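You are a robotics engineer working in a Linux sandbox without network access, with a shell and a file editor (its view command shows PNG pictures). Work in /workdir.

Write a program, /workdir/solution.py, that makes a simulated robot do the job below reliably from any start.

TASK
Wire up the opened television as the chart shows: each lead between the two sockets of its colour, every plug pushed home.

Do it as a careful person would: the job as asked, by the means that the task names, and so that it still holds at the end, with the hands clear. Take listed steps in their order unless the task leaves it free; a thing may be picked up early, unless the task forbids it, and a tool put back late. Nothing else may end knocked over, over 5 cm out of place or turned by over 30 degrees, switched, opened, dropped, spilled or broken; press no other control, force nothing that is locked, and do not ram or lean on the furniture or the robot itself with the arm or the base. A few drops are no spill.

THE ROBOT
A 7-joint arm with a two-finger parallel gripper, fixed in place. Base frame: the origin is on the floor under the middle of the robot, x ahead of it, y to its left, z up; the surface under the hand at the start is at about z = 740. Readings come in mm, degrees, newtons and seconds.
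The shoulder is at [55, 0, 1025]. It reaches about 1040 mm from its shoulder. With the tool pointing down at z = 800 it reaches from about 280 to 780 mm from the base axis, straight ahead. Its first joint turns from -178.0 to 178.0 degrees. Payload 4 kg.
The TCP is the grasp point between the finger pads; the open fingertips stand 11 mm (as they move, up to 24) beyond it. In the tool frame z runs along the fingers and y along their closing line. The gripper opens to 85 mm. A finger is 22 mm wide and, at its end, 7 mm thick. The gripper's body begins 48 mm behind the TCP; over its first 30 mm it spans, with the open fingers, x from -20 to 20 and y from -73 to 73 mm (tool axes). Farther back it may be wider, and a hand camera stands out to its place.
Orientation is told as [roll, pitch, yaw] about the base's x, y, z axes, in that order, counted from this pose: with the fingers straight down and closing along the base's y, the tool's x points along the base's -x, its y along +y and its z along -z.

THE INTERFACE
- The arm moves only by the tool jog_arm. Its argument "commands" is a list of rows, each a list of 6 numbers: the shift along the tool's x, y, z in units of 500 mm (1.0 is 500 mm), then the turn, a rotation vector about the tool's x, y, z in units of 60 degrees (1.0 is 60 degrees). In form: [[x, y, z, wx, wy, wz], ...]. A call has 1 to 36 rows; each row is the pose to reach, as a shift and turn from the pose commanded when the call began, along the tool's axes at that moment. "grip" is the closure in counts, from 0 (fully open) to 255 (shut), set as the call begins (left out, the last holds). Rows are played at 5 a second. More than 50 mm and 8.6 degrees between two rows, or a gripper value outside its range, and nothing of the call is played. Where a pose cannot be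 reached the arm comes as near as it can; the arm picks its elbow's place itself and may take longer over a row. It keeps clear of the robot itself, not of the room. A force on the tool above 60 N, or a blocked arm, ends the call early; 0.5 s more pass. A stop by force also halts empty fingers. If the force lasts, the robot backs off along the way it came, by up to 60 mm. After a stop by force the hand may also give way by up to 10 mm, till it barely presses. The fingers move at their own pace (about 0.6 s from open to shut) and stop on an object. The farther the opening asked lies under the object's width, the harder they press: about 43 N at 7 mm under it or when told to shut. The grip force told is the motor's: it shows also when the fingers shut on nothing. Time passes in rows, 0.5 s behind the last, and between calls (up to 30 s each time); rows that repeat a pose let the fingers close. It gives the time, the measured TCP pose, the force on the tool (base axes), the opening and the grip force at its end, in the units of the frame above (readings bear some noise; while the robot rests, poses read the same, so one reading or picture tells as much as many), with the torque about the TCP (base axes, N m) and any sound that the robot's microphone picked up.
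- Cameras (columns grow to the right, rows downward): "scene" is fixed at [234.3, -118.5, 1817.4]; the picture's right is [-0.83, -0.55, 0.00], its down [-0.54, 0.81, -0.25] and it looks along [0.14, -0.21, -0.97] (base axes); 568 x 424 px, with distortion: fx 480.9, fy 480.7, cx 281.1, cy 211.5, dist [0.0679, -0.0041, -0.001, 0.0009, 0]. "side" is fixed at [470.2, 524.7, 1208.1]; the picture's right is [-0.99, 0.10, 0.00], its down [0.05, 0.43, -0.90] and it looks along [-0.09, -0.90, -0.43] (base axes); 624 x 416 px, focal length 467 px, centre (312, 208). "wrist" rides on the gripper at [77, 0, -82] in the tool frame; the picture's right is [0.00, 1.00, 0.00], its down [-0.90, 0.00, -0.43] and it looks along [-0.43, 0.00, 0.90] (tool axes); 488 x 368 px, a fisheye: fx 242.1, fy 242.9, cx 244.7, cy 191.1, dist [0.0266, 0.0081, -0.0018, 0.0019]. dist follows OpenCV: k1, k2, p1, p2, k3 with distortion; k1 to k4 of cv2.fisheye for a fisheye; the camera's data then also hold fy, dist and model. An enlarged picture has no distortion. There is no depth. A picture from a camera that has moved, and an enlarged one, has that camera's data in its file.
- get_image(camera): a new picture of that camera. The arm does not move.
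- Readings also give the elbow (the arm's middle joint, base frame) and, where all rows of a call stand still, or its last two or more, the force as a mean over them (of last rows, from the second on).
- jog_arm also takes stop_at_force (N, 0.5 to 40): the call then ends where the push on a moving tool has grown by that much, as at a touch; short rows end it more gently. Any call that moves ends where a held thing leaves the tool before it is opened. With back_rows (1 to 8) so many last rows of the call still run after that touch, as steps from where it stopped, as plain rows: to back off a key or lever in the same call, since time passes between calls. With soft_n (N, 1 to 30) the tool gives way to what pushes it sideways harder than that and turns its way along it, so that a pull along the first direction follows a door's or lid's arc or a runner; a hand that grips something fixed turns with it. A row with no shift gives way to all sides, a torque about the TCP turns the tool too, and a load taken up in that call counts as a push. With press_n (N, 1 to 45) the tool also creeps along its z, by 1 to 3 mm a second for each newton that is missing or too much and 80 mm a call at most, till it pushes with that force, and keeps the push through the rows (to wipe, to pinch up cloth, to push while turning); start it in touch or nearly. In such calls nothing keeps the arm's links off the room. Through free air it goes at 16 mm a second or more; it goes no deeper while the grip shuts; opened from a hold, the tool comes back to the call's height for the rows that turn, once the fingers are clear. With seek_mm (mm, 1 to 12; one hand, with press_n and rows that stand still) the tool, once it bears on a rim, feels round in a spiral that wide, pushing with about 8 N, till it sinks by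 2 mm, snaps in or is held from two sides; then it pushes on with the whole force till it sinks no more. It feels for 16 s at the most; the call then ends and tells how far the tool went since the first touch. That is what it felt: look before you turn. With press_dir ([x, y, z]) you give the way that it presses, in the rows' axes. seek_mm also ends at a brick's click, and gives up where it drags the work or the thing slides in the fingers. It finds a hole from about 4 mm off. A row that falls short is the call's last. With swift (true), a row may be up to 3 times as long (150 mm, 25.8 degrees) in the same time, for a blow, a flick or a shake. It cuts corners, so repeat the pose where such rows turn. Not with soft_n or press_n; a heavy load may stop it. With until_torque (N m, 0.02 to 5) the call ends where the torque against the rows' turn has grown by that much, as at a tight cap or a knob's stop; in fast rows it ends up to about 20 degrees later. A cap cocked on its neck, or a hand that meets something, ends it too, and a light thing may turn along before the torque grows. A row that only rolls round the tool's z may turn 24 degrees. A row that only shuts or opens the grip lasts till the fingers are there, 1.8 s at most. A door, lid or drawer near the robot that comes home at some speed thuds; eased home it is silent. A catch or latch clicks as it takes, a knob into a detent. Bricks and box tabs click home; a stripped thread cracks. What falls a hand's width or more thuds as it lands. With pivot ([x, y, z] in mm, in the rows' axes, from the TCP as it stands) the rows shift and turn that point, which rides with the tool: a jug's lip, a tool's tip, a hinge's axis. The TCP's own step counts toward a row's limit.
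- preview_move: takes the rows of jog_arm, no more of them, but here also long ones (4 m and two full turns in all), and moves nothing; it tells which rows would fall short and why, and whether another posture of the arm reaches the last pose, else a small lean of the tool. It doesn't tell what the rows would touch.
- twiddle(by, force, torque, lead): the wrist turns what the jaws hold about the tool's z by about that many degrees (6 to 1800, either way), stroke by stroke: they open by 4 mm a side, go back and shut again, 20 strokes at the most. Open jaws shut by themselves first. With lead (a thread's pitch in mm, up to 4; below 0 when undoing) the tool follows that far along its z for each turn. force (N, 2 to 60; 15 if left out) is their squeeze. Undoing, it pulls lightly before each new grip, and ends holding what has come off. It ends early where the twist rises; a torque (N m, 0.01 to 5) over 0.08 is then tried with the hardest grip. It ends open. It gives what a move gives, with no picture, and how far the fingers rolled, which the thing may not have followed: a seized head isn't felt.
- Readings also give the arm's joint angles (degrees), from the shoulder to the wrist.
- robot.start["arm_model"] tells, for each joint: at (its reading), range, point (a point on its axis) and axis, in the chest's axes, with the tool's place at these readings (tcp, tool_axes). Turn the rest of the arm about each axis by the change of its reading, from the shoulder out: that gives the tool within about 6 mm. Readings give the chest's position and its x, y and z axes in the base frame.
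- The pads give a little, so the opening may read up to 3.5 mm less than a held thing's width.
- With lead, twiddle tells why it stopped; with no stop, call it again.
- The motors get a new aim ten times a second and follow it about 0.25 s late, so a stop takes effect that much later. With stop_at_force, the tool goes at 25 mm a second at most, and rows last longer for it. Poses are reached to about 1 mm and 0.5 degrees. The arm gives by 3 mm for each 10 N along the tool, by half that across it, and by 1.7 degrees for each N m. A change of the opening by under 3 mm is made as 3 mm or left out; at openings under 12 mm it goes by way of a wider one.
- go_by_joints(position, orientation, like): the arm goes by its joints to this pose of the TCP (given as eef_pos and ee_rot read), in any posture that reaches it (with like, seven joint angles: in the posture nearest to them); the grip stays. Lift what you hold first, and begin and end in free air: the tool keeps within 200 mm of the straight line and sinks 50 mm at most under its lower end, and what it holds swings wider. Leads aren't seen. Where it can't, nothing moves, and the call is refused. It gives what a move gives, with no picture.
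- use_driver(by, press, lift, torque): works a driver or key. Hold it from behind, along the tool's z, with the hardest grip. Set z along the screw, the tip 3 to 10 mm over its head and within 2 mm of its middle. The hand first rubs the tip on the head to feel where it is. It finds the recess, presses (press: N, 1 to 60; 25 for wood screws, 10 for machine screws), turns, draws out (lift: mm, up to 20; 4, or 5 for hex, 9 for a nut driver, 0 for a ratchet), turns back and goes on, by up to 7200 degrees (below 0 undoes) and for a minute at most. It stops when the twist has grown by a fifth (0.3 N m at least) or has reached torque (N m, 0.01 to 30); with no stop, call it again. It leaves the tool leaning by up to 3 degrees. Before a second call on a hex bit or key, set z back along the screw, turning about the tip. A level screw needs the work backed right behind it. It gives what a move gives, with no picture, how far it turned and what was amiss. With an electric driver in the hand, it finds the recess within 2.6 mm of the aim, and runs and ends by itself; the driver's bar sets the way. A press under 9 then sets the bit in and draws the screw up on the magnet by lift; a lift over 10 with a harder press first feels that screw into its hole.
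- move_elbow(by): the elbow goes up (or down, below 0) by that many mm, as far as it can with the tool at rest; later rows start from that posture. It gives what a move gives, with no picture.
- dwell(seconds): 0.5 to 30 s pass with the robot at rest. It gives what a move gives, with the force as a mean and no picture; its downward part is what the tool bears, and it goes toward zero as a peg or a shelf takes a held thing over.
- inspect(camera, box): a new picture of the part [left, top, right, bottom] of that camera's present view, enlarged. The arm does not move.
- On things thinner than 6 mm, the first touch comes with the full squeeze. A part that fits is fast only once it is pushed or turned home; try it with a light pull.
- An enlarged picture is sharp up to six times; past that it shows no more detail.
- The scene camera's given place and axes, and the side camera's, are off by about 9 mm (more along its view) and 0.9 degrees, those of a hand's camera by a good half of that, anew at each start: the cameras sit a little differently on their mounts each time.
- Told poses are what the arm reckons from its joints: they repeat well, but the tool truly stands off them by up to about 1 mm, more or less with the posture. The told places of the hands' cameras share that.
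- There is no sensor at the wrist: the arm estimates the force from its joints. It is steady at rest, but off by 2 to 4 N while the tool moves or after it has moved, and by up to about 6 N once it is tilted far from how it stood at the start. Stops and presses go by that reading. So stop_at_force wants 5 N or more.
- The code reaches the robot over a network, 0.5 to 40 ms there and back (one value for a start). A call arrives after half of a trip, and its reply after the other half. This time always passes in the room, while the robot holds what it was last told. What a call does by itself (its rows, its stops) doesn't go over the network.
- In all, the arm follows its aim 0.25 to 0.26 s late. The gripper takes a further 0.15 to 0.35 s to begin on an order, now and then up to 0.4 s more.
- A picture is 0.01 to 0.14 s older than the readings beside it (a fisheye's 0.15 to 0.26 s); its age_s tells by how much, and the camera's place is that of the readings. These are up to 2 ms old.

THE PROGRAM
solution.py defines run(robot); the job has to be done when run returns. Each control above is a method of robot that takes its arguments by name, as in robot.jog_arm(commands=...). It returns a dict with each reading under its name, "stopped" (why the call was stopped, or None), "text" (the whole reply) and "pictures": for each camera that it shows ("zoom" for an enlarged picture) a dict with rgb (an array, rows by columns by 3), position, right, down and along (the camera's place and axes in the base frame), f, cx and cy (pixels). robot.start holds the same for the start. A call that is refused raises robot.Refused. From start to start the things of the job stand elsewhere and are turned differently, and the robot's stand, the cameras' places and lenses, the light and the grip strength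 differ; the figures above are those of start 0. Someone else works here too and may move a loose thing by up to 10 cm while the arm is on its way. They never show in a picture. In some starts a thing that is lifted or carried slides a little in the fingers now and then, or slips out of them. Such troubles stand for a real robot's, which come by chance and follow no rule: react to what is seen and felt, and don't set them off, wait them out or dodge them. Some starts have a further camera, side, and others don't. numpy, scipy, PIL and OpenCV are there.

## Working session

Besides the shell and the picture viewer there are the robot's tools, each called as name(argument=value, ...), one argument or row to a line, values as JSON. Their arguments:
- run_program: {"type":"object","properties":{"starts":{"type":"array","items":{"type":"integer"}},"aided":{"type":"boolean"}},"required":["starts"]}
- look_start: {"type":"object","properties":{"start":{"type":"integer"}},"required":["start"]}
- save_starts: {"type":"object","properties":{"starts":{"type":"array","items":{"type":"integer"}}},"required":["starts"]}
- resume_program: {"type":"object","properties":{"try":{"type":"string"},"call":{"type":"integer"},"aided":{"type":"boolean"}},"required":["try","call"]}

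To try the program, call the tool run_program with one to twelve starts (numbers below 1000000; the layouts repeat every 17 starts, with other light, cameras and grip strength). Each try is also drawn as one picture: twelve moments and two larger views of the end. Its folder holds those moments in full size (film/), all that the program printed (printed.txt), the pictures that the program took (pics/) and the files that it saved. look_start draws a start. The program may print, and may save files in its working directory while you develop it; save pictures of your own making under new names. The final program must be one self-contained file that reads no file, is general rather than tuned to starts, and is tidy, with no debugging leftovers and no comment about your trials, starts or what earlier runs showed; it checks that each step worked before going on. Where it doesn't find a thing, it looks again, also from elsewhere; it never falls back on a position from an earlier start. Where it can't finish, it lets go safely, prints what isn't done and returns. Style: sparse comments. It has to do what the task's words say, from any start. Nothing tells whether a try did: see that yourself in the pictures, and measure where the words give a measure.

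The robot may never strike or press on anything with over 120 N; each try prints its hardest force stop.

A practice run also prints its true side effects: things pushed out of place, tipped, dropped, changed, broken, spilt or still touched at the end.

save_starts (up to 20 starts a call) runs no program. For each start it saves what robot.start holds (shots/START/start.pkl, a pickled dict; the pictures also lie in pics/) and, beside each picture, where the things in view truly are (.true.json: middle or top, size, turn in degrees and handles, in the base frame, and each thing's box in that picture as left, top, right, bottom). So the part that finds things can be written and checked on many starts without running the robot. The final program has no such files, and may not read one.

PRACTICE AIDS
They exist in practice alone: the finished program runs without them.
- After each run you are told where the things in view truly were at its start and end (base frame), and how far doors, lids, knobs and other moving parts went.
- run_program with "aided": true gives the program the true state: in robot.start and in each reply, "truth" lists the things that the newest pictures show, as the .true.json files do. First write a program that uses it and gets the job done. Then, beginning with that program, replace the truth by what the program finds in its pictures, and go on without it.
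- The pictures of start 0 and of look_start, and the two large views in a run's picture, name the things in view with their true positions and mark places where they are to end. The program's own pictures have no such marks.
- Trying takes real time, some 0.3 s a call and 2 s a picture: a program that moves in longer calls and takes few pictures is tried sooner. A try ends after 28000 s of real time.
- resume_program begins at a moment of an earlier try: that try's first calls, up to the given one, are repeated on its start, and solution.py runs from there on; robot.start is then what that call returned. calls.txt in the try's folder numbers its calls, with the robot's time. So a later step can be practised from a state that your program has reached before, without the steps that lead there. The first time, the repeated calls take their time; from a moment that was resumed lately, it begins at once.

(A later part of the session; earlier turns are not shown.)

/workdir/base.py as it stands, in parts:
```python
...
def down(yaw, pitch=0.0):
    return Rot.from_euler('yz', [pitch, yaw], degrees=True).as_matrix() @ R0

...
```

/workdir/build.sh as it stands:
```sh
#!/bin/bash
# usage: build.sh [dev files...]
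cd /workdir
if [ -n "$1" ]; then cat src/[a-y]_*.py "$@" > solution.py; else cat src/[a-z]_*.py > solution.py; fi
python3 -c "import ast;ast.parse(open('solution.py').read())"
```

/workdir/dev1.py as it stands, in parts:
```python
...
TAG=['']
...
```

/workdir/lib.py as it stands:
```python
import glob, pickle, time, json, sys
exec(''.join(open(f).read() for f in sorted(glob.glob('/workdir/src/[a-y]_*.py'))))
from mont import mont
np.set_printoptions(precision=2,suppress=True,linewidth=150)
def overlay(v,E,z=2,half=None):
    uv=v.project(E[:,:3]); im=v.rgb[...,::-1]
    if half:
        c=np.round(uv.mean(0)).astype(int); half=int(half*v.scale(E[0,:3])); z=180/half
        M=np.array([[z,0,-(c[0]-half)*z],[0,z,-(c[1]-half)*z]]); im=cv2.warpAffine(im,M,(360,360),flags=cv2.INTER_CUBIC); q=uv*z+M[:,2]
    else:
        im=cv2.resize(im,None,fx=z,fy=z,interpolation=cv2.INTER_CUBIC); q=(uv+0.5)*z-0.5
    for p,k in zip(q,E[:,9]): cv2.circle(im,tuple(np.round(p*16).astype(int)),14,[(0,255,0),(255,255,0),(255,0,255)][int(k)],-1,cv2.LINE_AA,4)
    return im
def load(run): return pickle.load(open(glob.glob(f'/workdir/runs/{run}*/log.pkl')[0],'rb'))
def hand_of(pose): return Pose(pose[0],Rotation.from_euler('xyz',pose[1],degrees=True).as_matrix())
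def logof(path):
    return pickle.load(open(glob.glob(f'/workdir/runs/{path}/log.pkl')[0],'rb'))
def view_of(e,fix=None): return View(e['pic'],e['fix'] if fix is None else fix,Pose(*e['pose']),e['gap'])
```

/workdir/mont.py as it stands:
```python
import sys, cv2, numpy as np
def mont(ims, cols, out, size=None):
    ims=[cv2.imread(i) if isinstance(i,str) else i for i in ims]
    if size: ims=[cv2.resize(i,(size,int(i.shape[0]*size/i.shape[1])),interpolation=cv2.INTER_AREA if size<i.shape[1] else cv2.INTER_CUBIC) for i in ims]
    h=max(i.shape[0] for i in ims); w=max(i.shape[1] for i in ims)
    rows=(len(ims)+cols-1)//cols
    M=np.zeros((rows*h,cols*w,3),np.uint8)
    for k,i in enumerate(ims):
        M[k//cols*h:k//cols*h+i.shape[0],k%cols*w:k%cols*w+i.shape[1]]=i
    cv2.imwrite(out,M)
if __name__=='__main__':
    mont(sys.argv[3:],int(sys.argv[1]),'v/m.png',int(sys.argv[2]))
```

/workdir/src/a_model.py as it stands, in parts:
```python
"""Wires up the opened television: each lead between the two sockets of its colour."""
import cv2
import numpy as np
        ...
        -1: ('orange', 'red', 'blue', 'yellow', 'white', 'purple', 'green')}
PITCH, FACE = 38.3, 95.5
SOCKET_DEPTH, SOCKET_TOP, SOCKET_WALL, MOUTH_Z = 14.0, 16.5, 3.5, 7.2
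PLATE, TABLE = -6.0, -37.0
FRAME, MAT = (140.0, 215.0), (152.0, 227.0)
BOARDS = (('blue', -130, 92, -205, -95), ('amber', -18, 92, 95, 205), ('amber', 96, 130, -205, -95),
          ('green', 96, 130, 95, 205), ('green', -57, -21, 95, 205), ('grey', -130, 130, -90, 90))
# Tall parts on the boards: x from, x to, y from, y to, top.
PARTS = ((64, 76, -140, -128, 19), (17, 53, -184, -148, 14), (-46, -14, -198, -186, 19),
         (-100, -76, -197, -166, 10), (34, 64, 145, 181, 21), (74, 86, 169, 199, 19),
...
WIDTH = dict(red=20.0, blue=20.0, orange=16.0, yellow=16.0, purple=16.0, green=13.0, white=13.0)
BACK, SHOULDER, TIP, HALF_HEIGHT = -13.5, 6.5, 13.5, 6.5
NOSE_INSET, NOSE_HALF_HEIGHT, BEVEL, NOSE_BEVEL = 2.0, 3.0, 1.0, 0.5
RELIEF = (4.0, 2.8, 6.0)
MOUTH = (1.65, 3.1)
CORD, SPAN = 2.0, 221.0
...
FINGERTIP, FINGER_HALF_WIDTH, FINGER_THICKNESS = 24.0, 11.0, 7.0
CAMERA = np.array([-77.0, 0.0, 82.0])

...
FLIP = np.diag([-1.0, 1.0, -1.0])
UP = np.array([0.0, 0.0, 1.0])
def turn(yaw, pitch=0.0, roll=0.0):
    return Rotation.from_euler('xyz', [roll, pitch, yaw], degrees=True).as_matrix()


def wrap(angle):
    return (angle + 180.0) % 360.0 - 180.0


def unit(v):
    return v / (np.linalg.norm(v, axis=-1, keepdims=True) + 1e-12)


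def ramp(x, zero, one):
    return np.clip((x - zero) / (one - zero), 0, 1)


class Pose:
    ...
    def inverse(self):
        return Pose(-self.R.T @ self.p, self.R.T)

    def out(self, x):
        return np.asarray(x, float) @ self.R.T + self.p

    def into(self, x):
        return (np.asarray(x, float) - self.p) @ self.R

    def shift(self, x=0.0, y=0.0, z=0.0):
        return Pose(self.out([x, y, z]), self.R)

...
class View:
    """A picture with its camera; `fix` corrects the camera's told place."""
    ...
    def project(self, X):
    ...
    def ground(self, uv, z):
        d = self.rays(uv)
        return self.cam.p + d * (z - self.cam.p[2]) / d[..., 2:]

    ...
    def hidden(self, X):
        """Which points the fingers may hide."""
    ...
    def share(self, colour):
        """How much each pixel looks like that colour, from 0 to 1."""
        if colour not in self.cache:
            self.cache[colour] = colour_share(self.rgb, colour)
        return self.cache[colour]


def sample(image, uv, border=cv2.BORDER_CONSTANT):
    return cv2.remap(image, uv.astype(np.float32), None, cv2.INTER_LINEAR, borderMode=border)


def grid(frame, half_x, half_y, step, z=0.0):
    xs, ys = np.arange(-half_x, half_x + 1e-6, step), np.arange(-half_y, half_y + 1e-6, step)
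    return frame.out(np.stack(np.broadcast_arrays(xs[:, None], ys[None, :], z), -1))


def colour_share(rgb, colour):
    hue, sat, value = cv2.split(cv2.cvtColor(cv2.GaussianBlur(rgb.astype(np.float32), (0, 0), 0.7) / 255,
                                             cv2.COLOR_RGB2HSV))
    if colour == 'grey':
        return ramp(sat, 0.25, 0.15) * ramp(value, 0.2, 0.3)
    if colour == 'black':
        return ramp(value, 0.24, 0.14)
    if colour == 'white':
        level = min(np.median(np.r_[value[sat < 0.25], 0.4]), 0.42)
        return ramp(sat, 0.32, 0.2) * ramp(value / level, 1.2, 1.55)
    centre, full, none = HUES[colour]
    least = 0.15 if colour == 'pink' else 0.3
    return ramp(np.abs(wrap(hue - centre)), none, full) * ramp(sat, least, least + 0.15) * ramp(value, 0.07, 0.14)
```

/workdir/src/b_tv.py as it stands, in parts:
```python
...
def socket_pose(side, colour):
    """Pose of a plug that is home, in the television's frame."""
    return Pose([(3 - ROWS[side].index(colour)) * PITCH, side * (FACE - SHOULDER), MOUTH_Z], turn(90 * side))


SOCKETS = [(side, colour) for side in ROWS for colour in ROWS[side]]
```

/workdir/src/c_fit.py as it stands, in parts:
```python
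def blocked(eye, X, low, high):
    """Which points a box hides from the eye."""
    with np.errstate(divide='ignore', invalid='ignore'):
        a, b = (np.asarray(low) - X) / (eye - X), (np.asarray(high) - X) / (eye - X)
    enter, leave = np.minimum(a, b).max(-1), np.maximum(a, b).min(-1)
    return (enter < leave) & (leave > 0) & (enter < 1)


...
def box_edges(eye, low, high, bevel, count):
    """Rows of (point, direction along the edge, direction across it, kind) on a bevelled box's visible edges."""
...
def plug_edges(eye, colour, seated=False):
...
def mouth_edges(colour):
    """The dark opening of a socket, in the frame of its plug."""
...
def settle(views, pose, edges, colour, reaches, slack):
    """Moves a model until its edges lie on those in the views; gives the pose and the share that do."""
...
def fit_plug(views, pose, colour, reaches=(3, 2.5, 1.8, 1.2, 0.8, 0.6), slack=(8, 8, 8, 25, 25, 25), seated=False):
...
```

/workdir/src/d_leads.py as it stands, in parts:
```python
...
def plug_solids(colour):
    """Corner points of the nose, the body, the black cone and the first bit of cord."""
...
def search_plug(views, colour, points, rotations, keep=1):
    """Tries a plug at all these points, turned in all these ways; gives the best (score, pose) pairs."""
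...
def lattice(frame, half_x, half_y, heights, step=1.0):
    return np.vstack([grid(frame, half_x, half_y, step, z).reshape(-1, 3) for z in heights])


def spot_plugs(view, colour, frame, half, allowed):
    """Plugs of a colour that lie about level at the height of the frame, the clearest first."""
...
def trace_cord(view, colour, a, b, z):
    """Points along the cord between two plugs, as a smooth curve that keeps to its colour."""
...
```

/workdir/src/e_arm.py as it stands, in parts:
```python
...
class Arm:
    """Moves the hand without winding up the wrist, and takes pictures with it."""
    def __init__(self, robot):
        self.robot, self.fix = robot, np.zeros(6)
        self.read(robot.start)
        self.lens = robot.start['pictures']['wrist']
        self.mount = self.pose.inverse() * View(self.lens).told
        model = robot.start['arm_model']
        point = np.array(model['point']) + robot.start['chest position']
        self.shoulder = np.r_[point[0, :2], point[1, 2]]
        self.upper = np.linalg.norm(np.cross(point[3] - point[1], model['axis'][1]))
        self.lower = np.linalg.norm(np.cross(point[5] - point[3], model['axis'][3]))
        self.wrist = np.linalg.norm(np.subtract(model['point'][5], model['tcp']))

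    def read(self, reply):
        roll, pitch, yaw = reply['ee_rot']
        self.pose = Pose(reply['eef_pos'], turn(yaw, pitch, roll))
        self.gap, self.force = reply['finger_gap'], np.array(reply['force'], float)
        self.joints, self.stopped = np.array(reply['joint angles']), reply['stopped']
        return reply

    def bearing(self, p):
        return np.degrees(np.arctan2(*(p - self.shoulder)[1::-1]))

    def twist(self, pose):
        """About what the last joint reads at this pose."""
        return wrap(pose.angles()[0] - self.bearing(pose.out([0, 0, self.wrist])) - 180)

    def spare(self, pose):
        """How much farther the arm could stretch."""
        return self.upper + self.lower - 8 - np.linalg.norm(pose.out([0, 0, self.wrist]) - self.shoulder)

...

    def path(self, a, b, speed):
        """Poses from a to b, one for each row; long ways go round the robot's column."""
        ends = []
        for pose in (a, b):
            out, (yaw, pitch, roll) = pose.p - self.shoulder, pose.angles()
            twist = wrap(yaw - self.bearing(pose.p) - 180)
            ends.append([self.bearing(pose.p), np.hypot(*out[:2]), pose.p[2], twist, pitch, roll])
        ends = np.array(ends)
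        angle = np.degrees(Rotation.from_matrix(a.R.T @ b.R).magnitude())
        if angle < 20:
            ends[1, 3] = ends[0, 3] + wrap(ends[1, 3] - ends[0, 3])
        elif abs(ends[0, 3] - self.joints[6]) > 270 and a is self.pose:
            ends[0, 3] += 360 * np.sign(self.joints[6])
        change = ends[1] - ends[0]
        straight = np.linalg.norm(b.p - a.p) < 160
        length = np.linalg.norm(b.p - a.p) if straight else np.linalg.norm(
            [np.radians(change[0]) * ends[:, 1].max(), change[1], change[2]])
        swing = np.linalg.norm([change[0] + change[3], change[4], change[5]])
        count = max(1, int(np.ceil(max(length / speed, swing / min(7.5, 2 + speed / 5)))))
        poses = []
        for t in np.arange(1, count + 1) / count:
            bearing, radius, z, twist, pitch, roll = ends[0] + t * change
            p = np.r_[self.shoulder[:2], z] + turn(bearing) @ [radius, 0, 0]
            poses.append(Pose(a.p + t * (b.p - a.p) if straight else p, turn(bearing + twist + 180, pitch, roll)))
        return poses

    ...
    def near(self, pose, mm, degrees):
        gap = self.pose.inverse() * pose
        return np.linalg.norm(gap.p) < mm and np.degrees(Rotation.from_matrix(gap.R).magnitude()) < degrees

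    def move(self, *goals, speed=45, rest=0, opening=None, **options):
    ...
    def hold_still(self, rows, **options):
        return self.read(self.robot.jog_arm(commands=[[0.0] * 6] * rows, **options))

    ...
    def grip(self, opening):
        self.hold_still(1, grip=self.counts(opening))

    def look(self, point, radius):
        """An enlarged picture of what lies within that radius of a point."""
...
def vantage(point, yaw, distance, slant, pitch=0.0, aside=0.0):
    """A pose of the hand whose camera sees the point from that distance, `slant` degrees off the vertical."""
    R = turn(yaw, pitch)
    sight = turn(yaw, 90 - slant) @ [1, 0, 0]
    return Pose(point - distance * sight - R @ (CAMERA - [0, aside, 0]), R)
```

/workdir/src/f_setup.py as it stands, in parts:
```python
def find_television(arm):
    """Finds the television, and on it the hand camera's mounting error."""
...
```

View /workdir/v/m.png

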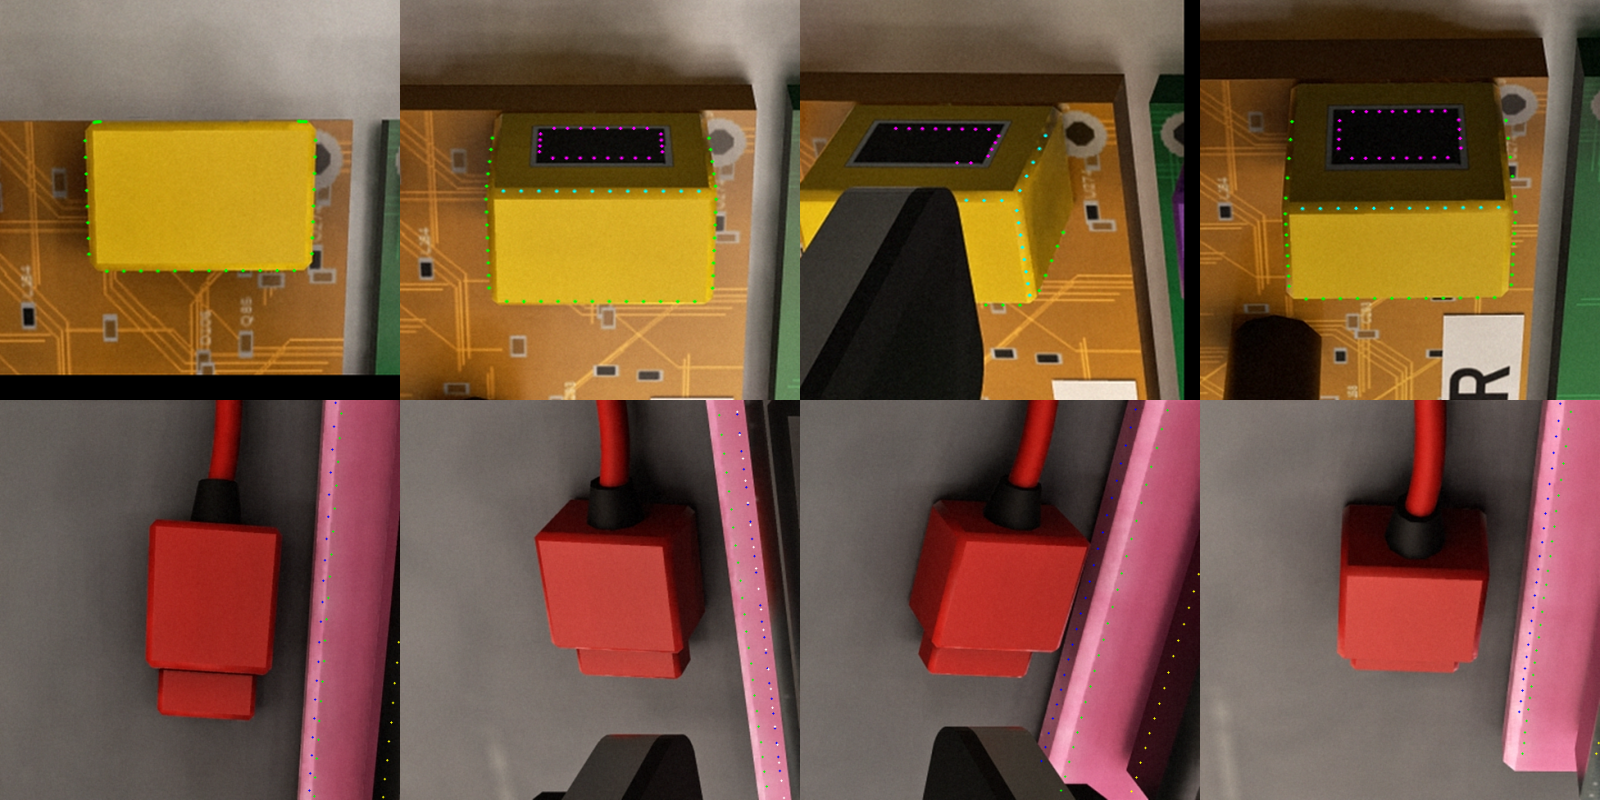

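```bash
cd /workdir && python3 - <<'E'
import pickle
d=pickle.load(open('shots/0/start.pkl','rb')); print(d['arm_model']['range'])
s=open('src/a_model.py').read()
s=s.replace("PITCH, FACE = 38.3, 95.5","PITCH, FACE = 38.0, 95.0").replace("14.0, 16.5, 3.5, 7.2","14.0, 16.5, 3.5, 7.4")
s=s.replace("2.0, 3.0, 1.0, 0.5","2.0, 3.0, 1.0, 0.75").replace("(4.0, 2.8, 6.0)","(4.0, 2.9, 6.0)")
s=s.replace("FRAME, MAT = (140.0, 215.0), (152.0, 227.0)\n","")
s=s.replace("""# Tall parts on the boards: x from, x to, y from, y to, top.
PARTS = ((64""","""# The mat, the casing, its clamps and the tall parts: x from, x to, y from, y to, top.
PARTS = ((-154, 154, -229, 229, -29), (-142, 142, -217, 217, -6), (-142, 142, 90, 217, 1), (-142, 142, -217, -90, 1),
         (-168, -130, -155, 155, 4), (130, 168, -155, 155, 4),
         (64""")
open('src/a_model.py','w').write(s)

s=open('src/e_arm.py').read()
s=s.replace("""        self.upper = np.linalg.norm(np.cross(point[3] - point[1], model['axis'][1]))
        self.lower = np.linalg.norm(np.cross(point[5] - point[3], model['axis'][3]))
""","""        upper = np.linalg.norm(np.cross(point[3] - point[1], model['axis'][1]))
        lower = np.linalg.norm(np.cross(point[5] - point[3], model['axis'][3]))
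        folded = np.radians(np.abs(model['range'][3]).max())
        self.span = np.hypot(upper + lower * np.cos(folded), lower * np.sin(folded)) + 3, upper + lower - 8
""")
old=s[s.index("    def spare(self"):s.index("    def path(self")]
new='''    def excess(self, pose, margin=0.0):
        """How far the wrist would be beyond the arm's stretch; below 0, inside its fold."""
        distance = np.linalg.norm(pose.out([0, 0, self.wrist]) - self.shoulder)
        return distance - np.clip(distance, self.span[0] + margin, self.span[1] - margin)

    def leaned(self, pose):
        """The pose, with the hand leaning as far as its place requires."""
        axis = turn(self.bearing(pose.p)) @ [0, -0.5 * np.sign(self.excess(pose)), 0]
        for _ in range(80):
            if not self.excess(pose):
                break
            pose = Pose(pose.p, Rotation.from_rotvec(axis, degrees=True).as_matrix() @ pose.R)
        return pose

    def drawn_in(self, pose):
        """The pose, shifted into the arm's reach."""
        step = turn(self.bearing(pose.p)) @ [-4 * np.sign(self.excess(pose, 10)), 0, 0]
        for _ in range(120):
            if not self.excess(pose, 10):
                break
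            pose = Pose(pose.p + step, pose.R)
        return pose

'''
s=s.replace(old,new)
open('src/e_arm.py','w').write(s)

s=open('src/c_fit.py').read()
s+='''def socket_edges(eye, colour):
    """A socket's upper edges and its mouth, in the frame of its plug."""
    half = WIDTH[colour] / 2 + SOCKET_WALL
    E = box_edges(eye, (SHOULDER, -half, -MOUTH_Z), (SHOULDER + SOCKET_DEPTH, half, SOCKET_TOP - MOUTH_Z), BEVEL, (8, 12, 6))
    return np.vstack([E[E[:, 2] > 2 - MOUTH_Z]] + [mouth_edges(colour)] * int(unit(eye)[0] < -0.3))


def fit_socket(views, pose, colour, plug, slack=(0.6, 2, 0.6, 0.05, 0.05, 0.05)):
    """Measures a socket behind the plug that stands before it."""
    nose, body = (np.array([s.min(0) - 0.8, s.max(0) + 0.8]) for s in plug_solids(colour)[:2])

    def edges(view, at):
        E = socket_edges(at.into(view.cam.p), colour)
        X = at.out(E[:, :3])
        covered = [blocked(plug.into(view.cam.p), plug.into(X), *box) for box in (nose, body)]
        return E[~(view.hidden(X) | covered[0] | covered[1])]

    return settle(views, pose, edges, colour, (2.5, 1.8, 1.2, 0.8, 0.6), slack)


def fit_held(view, hold, colour, slack, seated=False):
    """Measures a plug between the fingers, which leave it free only to shift along the pads and to pitch."""
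    def edges(_, at):
        E = plug_edges(at.into(view.cam.p), colour, seated)
        return E[np.abs(E[:, 1]) < WIDTH[colour] / 2 - BEVEL - 0.2]

    plug, agreement = settle([view], view.hand * hold, edges, colour, (2, 1.5, 1, 0.7, 0.6),
                             (slack, 0.5, slack, 0.3, 4 * slack, 0.5))
    return view.hand.inverse() * plug, agreement


'''
open('src/c_fit.py','w').write(s)
E
cat > src/g_plan.py <<'E'
class Lead:
    """A loose lead as one picture shows it."""

    def __init__(self, view, colour, found, level):
        self.colour, self.plugs, self.cord, self.covered = colour, [found[0][1]], np.zeros((0, 3)), 0.0
        best = found[0][0] + 0.3
        for (score_a, a), (score_b, b) in itertools.combinations(found[:4], 2):
            if 45 < np.linalg.norm(a.p - b.p) < SPAN + 20:
                cord = trace_cord(view, colour, a, b, level)
                score = min(score_a, score_b) + sample(view.share(colour), view.project(cord)[None]).mean()
                if score > best:
                    best, self.plugs, self.cord = score, [a, b], cord
        self.clarity = best
        if len(self.cord):
            line = np.vstack([self.cord, (self.cord[1:] + self.cord[:-1]) / 2]
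                             + [plug.out(np.linspace([BACK + 2, 0, 5], [TIP - 3, 0, 5], 20)) for plug in self.plugs])
            shares = {c: sample(view.share(c), view.project(line)[None])[0] for c in WIDTH}
            own = shares.pop(colour)
            self.covered = min(ramp(np.max(list(shares.values()), 0) - own, 0.2, 0.7).sum() / 3, 1.0)

    def bumps(self):
        """Rows of x, y, radius and top that cover the lead."""
        rows = [np.c_[self.cord[:, :2], np.full(len(self.cord), CORD + 1.5), self.cord[:, 2] + CORD]]
        for plug in self.plugs:
            half = WIDTH[self.colour] / 2 - 2
            X = grid(plug.shift(x=-2), 14, half, half / 2).reshape(-1, 3)
            rows.append(np.c_[X[:, :2], np.full(len(X), 4.0), X[:, 2] + HALF_HEIGHT])
        return np.vstack(rows)


def hand_points(opening):
    """Points on the underside of the fingers and of their links."""
    profile = [(-1, 0), (2, 0), (5, 0), (8, 0), (11, 4), (14, 8), (26, 38), (37, 40), (50, 62), (60, 85)]
    return np.array([[x, side * (opening / 2 + out), up - FINGERTIP] for out, up in profile for side in (-1, 1)
                     for x in np.linspace(-FINGER_HALF_WIDTH, FINGER_HALF_WIDTH, 7)])


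def intrusion(tv, X, bumps, home, gap=1.2):
    """How far these points must rise to be clear of the table, the television and the leads."""
    q, boxes = tv.into(X), list(PARTS)
    for side, colour in SOCKETS:
        x, half = socket_pose(side, colour).p[0], WIDTH[colour] / 2 + SOCKET_WALL
        front = FACE - (SHOULDER - BACK if (side, colour) in home else 0)
        boxes.append((x - half, x + half, *sorted((side * front, side * (FACE + SOCKET_DEPTH))), SOCKET_TOP))
    x0, x1, y0, y1, top = np.array(boxes, float).T[:, :, None]
    over = (q[:, 0] > x0 - 1) & (q[:, 0] < x1 + 1) & (q[:, 1] > y0 - 1) & (q[:, 1] < y1 + 1)
    depth = (np.where(over, top, TABLE) - q[:, 2]).max()
    bumps = bumps[np.linalg.norm(bumps[:, :2] - X[:, :2].mean(0), axis=1) < 60]
    over = np.linalg.norm(bumps[:, None, :2] - X[:, :2], axis=-1) < bumps[:, 2:3]
    return max(0.0, depth + gap, np.where(over, bumps[:, 3:] - X[:, 2], 0).max(initial=0))


Grasp = collections.namedtuple('Grasp', 'cost hand opening firm')


def plan_grasp(arm, tv, colour, plug, bumps, home):
    """The cheapest way to take a plug by its sides; `firm` if that grip will do for plugging it in."""
    yaw, pitch, roll = plug.angles()
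    options = []
    for tilt, room, ahead in itertools.product((0, -8, 8, -16, 16), (12, 8, 5), (7.5, 6, 9.5)):
        R = arm.leaned(Pose(plug.p, turn(yaw, np.clip(pitch, -20, 30), tilt)).shift(-ahead, 0, DEPTH)).R
        hand, opening = Pose(plug.p, R).shift(-ahead, 0, DEPTH), WIDTH[colour] + room
        points = np.vstack([hand_points(opening), hand_points(opening - room / 2 - 1)[:14]])
        rise = intrusion(tv, hand.out(points), bumps, home)
        hand = hand.shift(z=rise / R[2, 2])
        skew = abs((hand.inverse() * plug).angles()[2])
        firm = rise < 4.2 and abs(hand.angles()[2]) < 12
        x, y, _ = tv.into(hand.p)
        cost = (rise + 3 * max(rise - 7, 0) + 0.1 * skew + 0.1 * abs(tilt) + 0.012 * (12 - room) ** 2 + 0.03 * (12 - room)
                + 0.3 * abs(ahead - 7.5) + 6 * (not firm) + 4 * abs(arm.excess(hand, -4))
                + 0.15 * np.degrees(np.arccos(min(R[2, 2], 1.0))) + 20 * (x > 130 and abs(y) < 310)
                + 2 * ramp(abs(arm.twist(hand)), 100, 160) + 50 * (abs(arm.twist(hand)) > 168))
        options.append(Grasp(cost, hand, opening, firm))
    return min(options, key=lambda option: option.cost)


def arc(height_first=False):
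    """Where a held plug is, (towards the other plug, up), while the other one keeps its place on the ground."""
    angles = np.radians(np.linspace(0, 62, 9))
    radius = SPAN + TIP - 24 * (angles / angles[-1]) ** 2
    return np.c_[SPAN + TIP - radius * np.cos(angles), radius * np.sin(angles)]


E
sed -i 's/def arc(height_first=False)/def arc()/' src/g_plan.py
sed -i 's/^import cv2$/import collections\nimport itertools\n\nimport cv2/; s/^CAMERA = np.array(\[-77.0, 0.0, 82.0\])/CAMERA = np.array([-77.0, 0.0, 82.0])\nDEPTH = 19.0/' src/a_model.py
cat > src/h_job.py <<'E'
class Mishap(Exception):
    """A step did not work and is to be tried anew."""


class Job:
    def __init__(self, robot):
        self.arm, self.tv, self.home = Arm(robot), None, set()
        self.tries = collections.Counter()

    def height(self, z):
        return self.tv.p[2] + z

    def facing(self, x, y, z, yaw):
        return self.tv * Pose([x, y, z], turn(yaw))

    def survey(self, side, colours):
        """The loose leads on the table at one side of the television."""
        arm, tv = self.arm, self.tv
        arm.travel(arm.drawn_in(self.facing(0, side * 350, TABLE + 300, 180)), self.height(170), rest=2, opening=85)
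        view = arm.look(tv.out([30, side * 390, TABLE]), 230)

        def beside(X):
            q = np.abs(tv.into(X))
            return ((q[..., 0] > 170) | (q[..., 1] > 218)) & (tv.into(X)[..., 0] > -190)

        leads = []
        for colour in colours:
            found = spot_plugs(view, colour, tv.shift(50, side * 400, TABLE + 7), (270, 240), beside)
            if found:
                leads.append(Lead(view, colour, found, self.height(TABLE + 3)))
        return [lead for lead in leads if len(lead.plugs) == 2 or lead.clarity > 1.15]

    def measure(self, colour, guess, spread, heights, opening):
        """Looks at a plug from above and from behind."""
        arm, views = self.arm, []
        yaw, pitch, _ = guess.angles()
        for distance, slant in ((165, 0), (185, 30)):
            pose = vantage(guess.p, yaw, distance, slant)
            arm.travel(arm.drawn_in(pose.lift(max(0, self.height(55) - pose.p[2]))), self.height(70), rest=2, opening=opening)
            views.append(arm.look(guess.p, 26 + spread))
        points = lattice(Pose(guess.p, turn(yaw)), spread, spread, heights, 1.5)
        rotations = [turn(yaw + a, pitch + b, c) for a in range(-24, 25, 8) for b in (-12, 0, 12, 24) for c in (-25, 0, 25, 90)]
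        fits = [(score, *fit_plug(views, pose, colour)) for score, pose in search_plug(views, colour, points, rotations, 6)]
        score, plug, agreement = max(fits, key=lambda fit: fit[0] + fit[2])
        if score < 0.55 or agreement < 0.45:
            raise Mishap('the %s plug is not where it was seen' % colour)
        return plug

    def take(self, colour, plug, grasp):
        """Grips a plug; gives its pose in the hand."""
        arm = self.arm
        arm.move(grasp.hand.shift(z=28), speed=25, opening=grasp.opening)
        if not arm.move(grasp.hand, speed=5, rest=1, stop_at_force=12) or not arm.near(grasp.hand, 2, 2):
            raise Mishap('the fingers met something beside the %s plug' % colour)
        arm.grip(0)
        if not -3 < arm.gap - WIDTH[colour] < 1.8:
            raise Mishap('the fingers did not close on the %s plug' % colour)
        seen = arm.pose.inverse() * plug
        return Pose(seen.p * [1, 0, 1], turn(0, seen.angles()[1]))

    def held(self, colour, hold, view=None):
        """Checks how the plug sits between the fingers."""
        view = view or self.arm.look((self.arm.pose * hold).p, 26)
        now, agreement = fit_held(view, hold, colour, 0.6)
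        return now

    def carry(self, colour, *goals, **options):
        if not self.arm.move(*goals, **options) or self.arm.gap < WIDTH[colour] - 4:
            raise Mishap('the %s plug was lost or caught on the way' % colour)

    def set_aside(self, colour, plug, hold):
        """Draws a held plug away from the television and lays it down."""
        arm = self.arm
        away = self.tv.R[:, 1] * np.sign(self.tv.into(plug.p)[1]) * 45
        place = Pose(np.r_[(plug.p + away)[:2], self.height(TABLE + HALF_HEIGHT + 2)], turn(plug.angles()[0])) * hold.inverse()
        self.carry(colour, arm.pose.lift(14), place.lift(14), place, speed=8, rest=1)
        self.let_go(colour)

    def let_go(self, colour, rise=45):
        self.arm.grip(max(self.arm.gap, WIDTH[colour]) + 7)
        self.arm.move(self.arm.pose.shift(z=20), self.arm.pose.lift(rise), speed=12, rest=1)

    def lift(self, colour, hold, towards):
        """Peels the lead off the table till it hangs free."""
        arm, start = self.arm, self.arm.pose
        way = unit((towards - start.p) * [1, 1, 0])
        level = turn(start.angles()[0]) @ hold.R.T
        poses = [start.lift(10)] + [arm.drawn_in(Pose(start.p + along * way + up * UP, level)) for along, up in arc()[1:]]
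        top = Pose(np.r_[poses[-1].p[:2], self.height(CARRY)], level)
        x, y, _ = self.tv.into(top.p)
        self.carry(colour, *poses, arm.drawn_in(top), arm.drawn_in(Pose(self.tv.out([min(x, 20), y, CARRY]), level)), speed=30)

    def lay(self, colour, hold, side):
        """Brings the hanging lead over the television and lays it across, its held plug before the socket."""
        front = (self.tv * socket_pose(side, colour)).shift(x=-STANDOFF)
        plugs = [front.shift(-along + 2, 0, up) for along, up in arc()[::-1]]
        plugs[-2:] = front.shift(-3, 0, 26), front
        above = Pose(np.r_[plugs[0].p[:2], self.height(CARRY - DEPTH)], front.R)
        middle = self.facing(min(self.tv.into(above.p)[0], 0), self.tv.into(above.p)[1], CARRY - DEPTH, 90 * side)
        self.carry(colour, middle * hold.inverse(), above * hold.inverse(), speed=35, rest=3)
        self.carry(colour, *[plug * hold.inverse() for plug in plugs[:-1]], speed=16)
        return front

    def press(self, newtons, rows):
        self.arm.hold_still(rows, press_n=newtons, press_dir=(FLIP @ self.arm.pose.R.T @ self.way).tolist())
        return self.arm.pose.p @ self.way

    def insert(self, colour, hold, side):
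        arm, seat = self.arm, self.tv * socket_pose(side, colour)
        self.way = seat.R[:, 0]
        self.carry(colour, seat.shift(-STANDOFF) * hold.inverse(), speed=5, rest=2, stop_at_force=12)
        for attempt in range(4):
            view = arm.look(seat.out([-3, 0, 0]), 30)
            hold = self.held(colour, hold, view)
            seat, _ = fit_socket([view], seat, colour, arm.pose * hold)
            self.carry(colour, seat.shift(SHOULDER - TIP - 2) * hold.inverse(), speed=4, rest=2)
            touch = self.press(6, 5)
            self.press(25, 6)
            travel = self.press(42, 6) - touch
            if travel > 4.5:
                break
            arm.move(arm.pose.shift(x=-6), speed=4, rest=2)
        else:
            raise Mishap('the %s plug does not go in' % colour)
        self.press(3, 3)
        self.let_go(colour)
        self.home.add((side, colour))
        return self.gape(colour, side, seat)

    def gape(self, colour, side, seat):
        """How far a plug stands out of its socket."""
        view = self.arm.look(seat.p, 30)
        seat, _ = fit_socket([view], seat, colour, seat)
        plug, agreement = fit_plug([view], seat, colour, slack=(4, 0.5, 0.1, 0.3, 0.3, 0.5), seated=True)
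        return -seat.into(plug.p)[0], agreement

    def begin(self, leads):
        """Takes the lead that comes away most easily and plugs in one end."""
        options = []
        for lead in leads:
            bumps = np.vstack([np.zeros((0, 4))] + [other.bumps() for other in leads if other is not lead])
            for k, plug in enumerate(lead.plugs):
                cost = plan_grasp(self.arm, self.tv, lead.colour, plug, bumps, self.home).cost
                options.append((cost + 15 * lead.covered + 4 * self.tries[lead.colour], lead, k, bumps))
        _, lead, k, bumps = min(options, key=lambda option: option[0])
        colour = lead.colour
        self.tries[colour] += 1
        plug = self.measure(colour, lead.plugs[k], 10, np.arange(-3, 9, 1.5), WIDTH[colour] + 12)
        grasp = plan_grasp(self.arm, self.tv, colour, plug, bumps, self.home)
        hold = self.take(colour, plug, grasp)
        if not grasp.firm:
            return self.set_aside(colour, plug, hold)
        hold = self.held(colour, hold)
        self.lift(colour, hold, lead.plugs[1 - k].p if len(lead.plugs) > 1 else plug.out([-SPAN, 0, 0]))
        side = -1 if colour == 'orange' else 1
        self.lay(colour, hold, side)
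        self.insert(colour, hold, side)

    def finish(self, colour):
        """Plugs in the second end of a lead."""
        side = 1 if (-1, colour) in self.home else -1
        self.tries[colour] += 1
        guess = self.facing(socket_pose(-side, colour).p[0], side * 131, 17, 90 * side)
        plug = self.measure(colour, guess, 20, np.arange(-14, 17, 1.5), WIDTH[colour] + 12)
        grasp = plan_grasp(self.arm, self.tv, colour, plug, np.zeros((0, 4)), self.home)
        hold = self.held(colour, self.take(colour, plug, grasp))
        front = (self.tv * socket_pose(side, colour)).shift(x=-STANDOFF)
        lifted = self.arm.pose.shift(x=-6).lift(14)
        x = self.tv.into(plug.p)[0]
        self.carry(colour, lifted, self.facing(x, side * 85, 36, 90 * side) * hold.inverse(),
                   front.shift(z=26) * hold.inverse(), speed=12)
        self.insert(colour, hold, side)

    def work(self):
        self.tv = find_television(self.arm)
        for side in (1, -1):
            for _ in range(7):
                loose = [c for c in WIDTH if (1, c) not in self.home and (-1, c) not in self.home]
                leads = self.survey(side, loose)
                if not leads:
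                    break
                try:
                    self.begin(leads)
                    for colour in WIDTH:
                        if ((1, colour) in self.home) != ((-1, colour) in self.home) and self.tries[colour] < 4:
                            self.finish(colour)
                except Mishap as mishap:
                    print(mishap)
                    self.let_go('red', 60)


E
sed -i 's/^DEPTH = 19.0/DEPTH, STANDOFF, CARRY = 19.0, 13.0, 245.0/' src/a_model.py
cat > dev_log.py <<'E'
import pickle, traceback
LOG=[]; TAG=['']; TXT=open('log.txt','w'); ARM=[None]; CLOCK=[0,0]
np.set_printoptions(precision=2,suppress=True,linewidth=200)
def fmt(x):
    if isinstance(x,Pose): return 'P(%s|%s)'%(' '.join('%.2f'%v for v in x.p),' '.join('%.1f'%v for v in x.angles()))
    if isinstance(x,Grasp): return 'G(%.1f %s o%.0f %s)'%(x.cost,fmt(x.hand),x.opening,x.firm)
    if isinstance(x,Lead): return 'L(%s cov%.1f cl%.2f %s)'%(x.colour,x.covered,x.clarity,[np.round(p.p[:2]).tolist() for p in x.plugs])
    if isinstance(x,View): return 'V%s'%getattr(x,'n','')
    if isinstance(x,(float,np.floating)): return '%.2f'%x
    if isinstance(x,np.ndarray): return str(x) if x.size<8 else 'A%s'%(x.shape,)
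    if isinstance(x,(list,tuple)): return '['+', '.join(fmt(v) for v in x[:8])+']'
    if isinstance(x,(Job,Arm,set)): return ''
    return str(x)[:80]
def note(*a):
    TXT.write('%5.0f #%d '%tuple(CLOCK)+' '.join(str(x) for x in a)+'\n'); TXT.flush()
_look=Arm.look
def look_logged(self, point, radius):
    v=_look(self,point,radius); v.n=len(LOG); CLOCK[1]+=1
    pic=dict(self.picture); pic['rgb']=cv2.imencode('.jpg',np.ascontiguousarray(pic['rgb']),[cv2.IMWRITE_JPEG_QUALITY,98,cv2.IMWRITE_JPEG_SAMPLING_FACTOR,cv2.IMWRITE_JPEG_SAMPLING_FACTOR_444])[1]
    LOG.append(dict(pic=pic,pose=(self.pose.p,self.pose.R),gap=self.gap,fix=self.fix.copy(),joints=self.joints,point=np.array(point),tag=TAG[0]))
    return v
Arm.look=look_logged
_read=Arm.read
def read_logged(self,reply):
    r=_read(self,reply); CLOCK[0]=reply['clock']; CLOCK[1]+=1
    if reply['stopped']: note('STOPPED',reply['stopped'],fmt(self.pose),'gap',self.gap,'F',self.force)
    if reply.get('sound'): note('SOUND',reply['sound'])
    return r
Arm.read=read_logged
CALLS=[]
def plain(x):
    if isinstance(x,Pose): return ('P',x.p,x.R)
    if isinstance(x,View): return ('V',getattr(x,'n',-1))
    if isinstance(x,(list,tuple)): return [plain(v) for v in x]
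    if isinstance(x,(str,int,float,np.floating,np.ndarray)): return x
def traced(f,name,enter=False,args=True):
    def g(*a,**k):
        if enter: TAG[0]=name; note('>',name,*[fmt(x) for x in a])
        try: r=f(*a,**k)
        except Mishap as e:
            if enter and not getattr(e,'seen',0): e.seen=1; note('MISHAP',name,e)
            raise
        CALLS.append((name,plain(a),plain(r)))
        extra=''
        if name in('press','take'): extra='F%s gap %.1f'%(a[0].arm.force,a[0].arm.gap)
        if r is not None: note('  ',name,*([fmt(x) for x in a] if args and not enter else []),'->',fmt(r),extra)
        return r
    return g
for n in 'survey measure take set_aside lift lay insert begin finish review turn_over unplug rescue rest_it'.split():
    if hasattr(Job,n): setattr(Job,n,traced(getattr(Job,n),n,True))
for n in 'press gape held'.split():
    if hasattr(Job,n): setattr(Job,n,traced(getattr(Job,n),n))
for n in 'fit_held fit_socket find_television'.split(): globals()[n]=traced(globals()[n],n,args=False)
def dump(**k): pickle.dump(dict(log=LOG,calls=CALLS,**k),open('log.pkl','wb'))
E
cat > dev3.py <<'E'
def run(robot):
    job=Job(robot)
    try:
        job.work()
        job.arm.travel(job.arm.drawn_in(job.facing(-20,0,230,180)),950,rest=2,opening=85); job.arm.look(job.tv.p,170)
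    finally:
        dump(tv=(job.tv.p,job.tv.R)); print(len(job.home),'home')
E
python3 - <<'E'
s=open('/workdir/lib.py').read()
s=s.replace("def view_of(e,fix=None): return View(e['pic'],","def pic_of(e):\n    p=dict(e['pic'])\n    if p['rgb'].ndim<3: p['rgb']=cv2.imdecode(p['rgb'],1)\n    return p\ndef view_of(e,fix=None): return View(pic_of(e),")
open('/workdir/lib.py','w').write(s)
E
./build.sh dev_log.py dev3.py
cat > t2.py <<'E'
from lib import *
import types
for s in (0,6,9,11,13,15):
    D=logof(f'011_start{s}'); tv=Pose(*D['tv']); tv.p[2]=777.3
    job=Job(types.SimpleNamespace(start=dict(pickle.load(open(f'shots/{s}/start.pkl','rb')),stopped=None))); job.tv=tv
    job.arm.travel=lambda *a,**k:None
    for side,e in zip((1,-1),D['log'][8:10]):
        job.arm.look=lambda *a:view_of(e); t0=time.time()
        leads=job.survey(side,list(WIDTH)); out=[]
        for l in leads:
            b=np.vstack([np.zeros((0,4))]+[o.bumps() for o in leads if o is not l])
            G=[plan_grasp(job.arm,tv,l.colour,p,b,set()) for p in l.plugs]
            out.append('%s c%.1f q%.1f '%(l.colour[:3],l.covered,l.clarity)+' '.join('%.0f%s'%(g.cost,'' if g.firm else 's') for g in G))
        print(s,side,'%.1fs'%(time.time()-t0),' | '.join(out))
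E
python3 t2.py
```

```text
[[-175.0, 175.0], [-126.0, 126.0], [-175.0, 175.0], [2.0, 145.0], [-175.0, 175.0], [-117.0, 117.0], [-175.0, 175.0]]
0 1 1.7s red c0.0 q1.6 0 19s | ora c1.0 q1.4 1 2 | pur c0.0 q1.4 2 0 | gre c0.0 q1.8 52 3
0 -1 1.1s blu c0.0 q1.8 36s 4 | yel c1.0 q1.5 1 5 | whi c0.0 q1.9 2 0
6 1 1.3s red c1.0 q1.9 21 3 | ora c0.0 q1.7 6 0 | pur c0.0 q1.7 1 0 | gre c0.0 q1.9 2 0
6 -1 1.1s blu c0.0 q1.9 0 1 | yel c0.0 q1.9 138s 0 | whi c0.0 q1.9 1 0
9 1 1.9s red c0.0 q1.8 79s 131s | ora c0.0 q1.8 10 18s | pur c0.0 q1.9 0 35s | gre c0.0 q1.9 18s 1
9 -1 1.0s blu c0.0 q1.9 2 0 | yel c0.0 q2.0 36s 0 | whi c0.0 q2.0 7 0
11 1 1.5s red c0.0 q1.9 25 4 | ora c1.0 q1.7 72 82s | pur c0.0 q1.9 21s 0 | gre c1.0 q1.8 131s 0
11 -1 1.5s blu c0.0 q1.8 31s 7 | yel c0.0 q1.6 7 0 | whi c1.0 q1.6 33s 3
13 1 1.7s red c1.0 q1.8 21 3 | ora c0.0 q1.9 4 0 | pur c0.0 q1.8 7 0 | gre c1.0 q1.6 2 0 | whi c0.0 q1.3 4 0
13 -1 1.1s blu c0.0 q2.0 26 0 | yel c0.0 q2.0 22 0 | whi c0.0 q2.0 0 2
15 1 1.5s red c0.0 q1.9 21 3 | ora c1.0 q1.7 0 4 | pur c0.0 q1.8 1 0 | gre c1.0 q1.8 1 0
15 -1 1.5s blu c0.0 q1.9 1 0 | yel c0.0 q1.9 2 4 | whi c0.0 q2.0 1 0
```

```bash
cd /workdir && cat > t7.py <<'E'
from lib import *
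import types
for s in (0,9):
    D=logof(f'012_start{s}'); P=[e for e in D['log'] if e['tag'] and e['tag'][0]=='plug']
    P5=pickle.load(open('v/p5.pkl','rb'))
    for k in range(0,len(P),5):
        c=P[k]['tag'][1]; p=Pose(*[q for q in P5 if q[0]==s and q[1]==c][0][2]); v=view_of(P[k+1])
        hsv=cv2.cvtColor(cv2.GaussianBlur(v.rgb.astype(np.float32)/255,(0,0),2),cv2.COLOR_RGB2HSV)
        print(s,c,*[sample(hsv,v.project(p.out([[x]])))[0,0] for x in ([-3,0,6.5],[-13.5,WIDTH[c]/2-2,3.5])],end=' ; ')
    print()
s=9
D=logof(f'011_start{s}'); tv=Pose(*D['tv']); tv.p[2]=777.3
job=Job(types.SimpleNamespace(start=dict(pickle.load(open(f'shots/{s}/start.pkl','rb')),stopped=None))); job.tv=tv
job.arm.travel=lambda *a,**k:None; job.arm.look=lambda *a:view_of(D['log'][8])
l=job.survey(1,['red'])[0]; p=l.plugs[0]; print(tv.into(p.p),(tv.inverse()*p).angles())
for tilt in (-16,16):
    h=Pose(p.p,turn(p.angles()[0],0,tilt)).shift(-7.5,0,19); X=h.out(hand_points(25))
    print(tilt,[round(intrusion(tv,X[k:k+14],np.zeros((0,4)),set()),1) for k in range(0,len(X),14)])
E
python3 t7.py
```

```text
0 red [5.06 0.7  0.84] [1.91 0.91 0.23] ; 0 purple [281.16   0.46   0.65] [278.66   0.74   0.14] ; 0 green [126.97   0.61   0.59] [124.66   0.85   0.16] ; 0 white [66.46  0.08  0.85] [81.74  0.15  0.27] ; 0 yellow [51.41  0.85  0.77] [46.58  0.96  0.22] ; 0 blue [221.07   0.63   0.64] [222.63   0.82   0.15] ; 
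9 red [3.78 0.75 0.74] [2.17 0.91 0.22] ; 9 purple [285.1    0.52   0.53] [281.64   0.63   0.15] ; 9 green [119.49   0.49   0.55] [122.75   0.81   0.11] ; 9 white [34.71  0.14  0.7 ] [38.21  0.21  0.23] ; 9 yellow [45.55  0.88  0.74] [41.26  0.97  0.2 ] ; 9 blue [221.53   0.72   0.5 ] [226.36   0.86   0.14] ; 
[-113.5  244.   -30. ] [173.   0.   0.]
-16 [np.float64(2.2), np.float64(11.0), np.float64(11.8), np.float64(12.7), np.float64(9.6), np.float64(36.6), np.float64(26.1), np.float64(27.2), np.float64(9.6), 0.0]
16 [np.float64(3.8), np.float64(3.0), np.float64(3.8), np.float64(4.7), np.float64(1.6), np.float64(22.0), 0.0, 0.0, 0.0, 0.0]
```

```bash
cd /workdir && python3 - <<'E'
s=open('src/a_model.py').read()
old=s[s.index("HUES = "):s.index("FLIP = ")]
new='''# Hue, the deviations at which it counts fully and not at all, and the saturation it needs.
HUES = dict(red=(1, 9, 15, 0.48), orange=(22, 9, 13, 0.55), yellow=(50, 9, 14, 0.55), green=(128, 25, 40, 0.35),
            blue=(221, 14, 24, 0.42), purple=(278, 18, 30, 0.32), amber=(38, 8, 14, 0.38))

'''
s=s.replace(old,new)
old=s[s.index("    centre, full, none = HUES"):s.index("    return ramp(np.abs(wrap(hue")]
s=s.replace(old,"    centre, full, none, least = HUES[colour]\n").replace("ramp(sat, least, least + 0.15)","ramp(sat / least, 0.8, 1.2)")
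s=s.replace("(-142, 142, -217, 217, -6), (-142, 142, 90, 217, 1), (-142, 142, -217, -90, 1),","(-140, 140, -215, 215, -6), (-140, 140, 90, 215, 1), (-140, 140, -215, -90, 1),")
open('src/a_model.py','w').write(s)
s=open('src/g_plan.py').read()
s=s.replace("(0, -8, 8, -16, 16)","(0, -8, 8, -16, 16, -24, 24)").replace("(11, 4), (14, 8)","(11, 4), (13, 8)")
open('src/g_plan.py','w').write(s)
E
python3 t2.py; ./build.sh dev_log.py dev3.py
```

```text
0 1 1.6s red c0.4 q1.5 16s 1 | ora c1.0 q1.5 2 1 | pur c0.0 q1.7 2 0 | gre c0.0 q1.8 23s 3
0 -1 1.3s blu c0.0 q1.8 36s 4 | yel c1.0 q1.6 1 5 | whi c0.0 q1.9 2 0
6 1 1.5s red c1.0 q1.9 21 3 | ora c0.0 q1.7 2 0 | pur c0.0 q1.8 1 0 | gre c0.0 q1.9 2 0
6 -1 1.1s blu c0.0 q1.9 0 1 | yel c0.0 q1.8 113s 0 | whi c0.0 q1.9 1 0
9 1 1.7s red c0.0 q1.9 115s 15s | ora c0.0 q1.9 10 18s | pur c0.0 q2.0 0 35s | gre c0.0 q2.0 18s 1
9 -1 1.1s blu c0.0 q1.9 2 0 | yel c0.0 q2.0 36s 0 | whi c0.0 q2.0 7 0
11 1 1.3s red c0.0 q1.9 24 4 | ora c1.0 q1.7 72 15s | pur c0.0 q1.9 21s 0 | gre c1.0 q1.8 131s 0
11 -1 1.4s blu c0.0 q1.8 31s 7 | yel c0.0 q1.3 7 1 | whi c1.0 q1.6 33s 3
13 1 1.6s red c1.0 q1.9 21 3 | ora c0.0 q1.9 0 4 | pur c0.0 q1.9 7 0 | gre c1.0 q1.6 2 0 | whi c0.0 q1.3 4 0
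13 -1 1.0s blu c0.0 q2.0 26 0 | yel c0.0 q2.0 22 0 | whi c0.0 q2.0 0 2
15 1 1.6s red c0.0 q1.8 21 3 | ora c1.0 q1.7 4 0 | pur c0.0 q1.8 1 0 | gre c1.0 q1.8 1 1
15 -1 1.2s blu c0.0 q1.9 1 0 | yel c0.0 q1.8 2 4 | whi c0.0 q2.0 1 0
```

run_program(
  starts=[6],
)

```text
start 6: the program ran to its end; ended at 511 s after 327 calls; force stops 0; side effects: none; picture: runs/013_start6/film.png
truly, at the start (base frame, mm): red lead middle [490.0, 303.0, 743.0]; red plug middle [399.0, 366.0, 747.0], turned 57.0 degrees; red plug middle [581.0, 242.0, 746.0], turned -121.0 degrees; green lead middle [483.0, 314.0, 745.0]; green plug middle [375.0, 288.0, 747.0], turned 103.0 degrees; green plug middle [590.0, 340.0, 747.0], turned -77.0 degrees; orange lead middle [415.0, 376.0, 743.0]; orange plug middle [304.0, 377.0, 746.0], turned 89.0 degrees; orange plug middle [525.0, 373.0, 746.0], turned -91.0 degrees; purple lead middle [399.0, 436.0, 743.0]; purple plug middle [291.0, 462.0, 746.0], turned 76.0 degrees; purple plug middle [506.0, 410.0, 746.0], turned -104.0 degrees; yellow lead middle [447.0, -259.0, 743.0]; yellow plug middle [339.0, -282.0, 746.0], turned 102.0 degrees; yellow plug middle [555.0, -238.0, 746.0], turned -79.0 degrees; blue lead middle [419.0, -354.0, 743.0]
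truly, at the end (base frame, mm): red lead middle [441.0, -10.0, 778.0]; red plug middle [438.0, 88.0, 784.0], turned 0.0 degrees; red plug middle [476.0, -88.0, 785.0], turned -179.0 degrees; green lead middle [302.0, -1.0, 777.0]; green plug middle [324.0, 88.0, 784.0], turned 1.0 degrees; green plug middle [286.0, -88.0, 784.0], turned -180.0 degrees; orange lead middle [477.0, -8.0, 777.0]; orange plug middle [514.0, -88.0, 784.0], turned -179.0 degrees; orange plug middle [476.0, 88.0, 785.0], turned -1.0 degrees; purple lead middle [360.0, -2.0, 777.0]; purple plug middle [362.0, 88.0, 784.0], turned 0.0 degrees; purple plug middle [324.0, -88.0, 784.0], turned 180.0 degrees; yellow lead middle [404.0, 0.0, 777.0]; yellow plug middle [400.0, 88.0, 784.0], turned 0.0 degrees; yellow plug middle [400.0, -88.0, 784.0], turned -180.0 degrees; blue lead middle [470.0, 2.0, 779.0]
14 home
```

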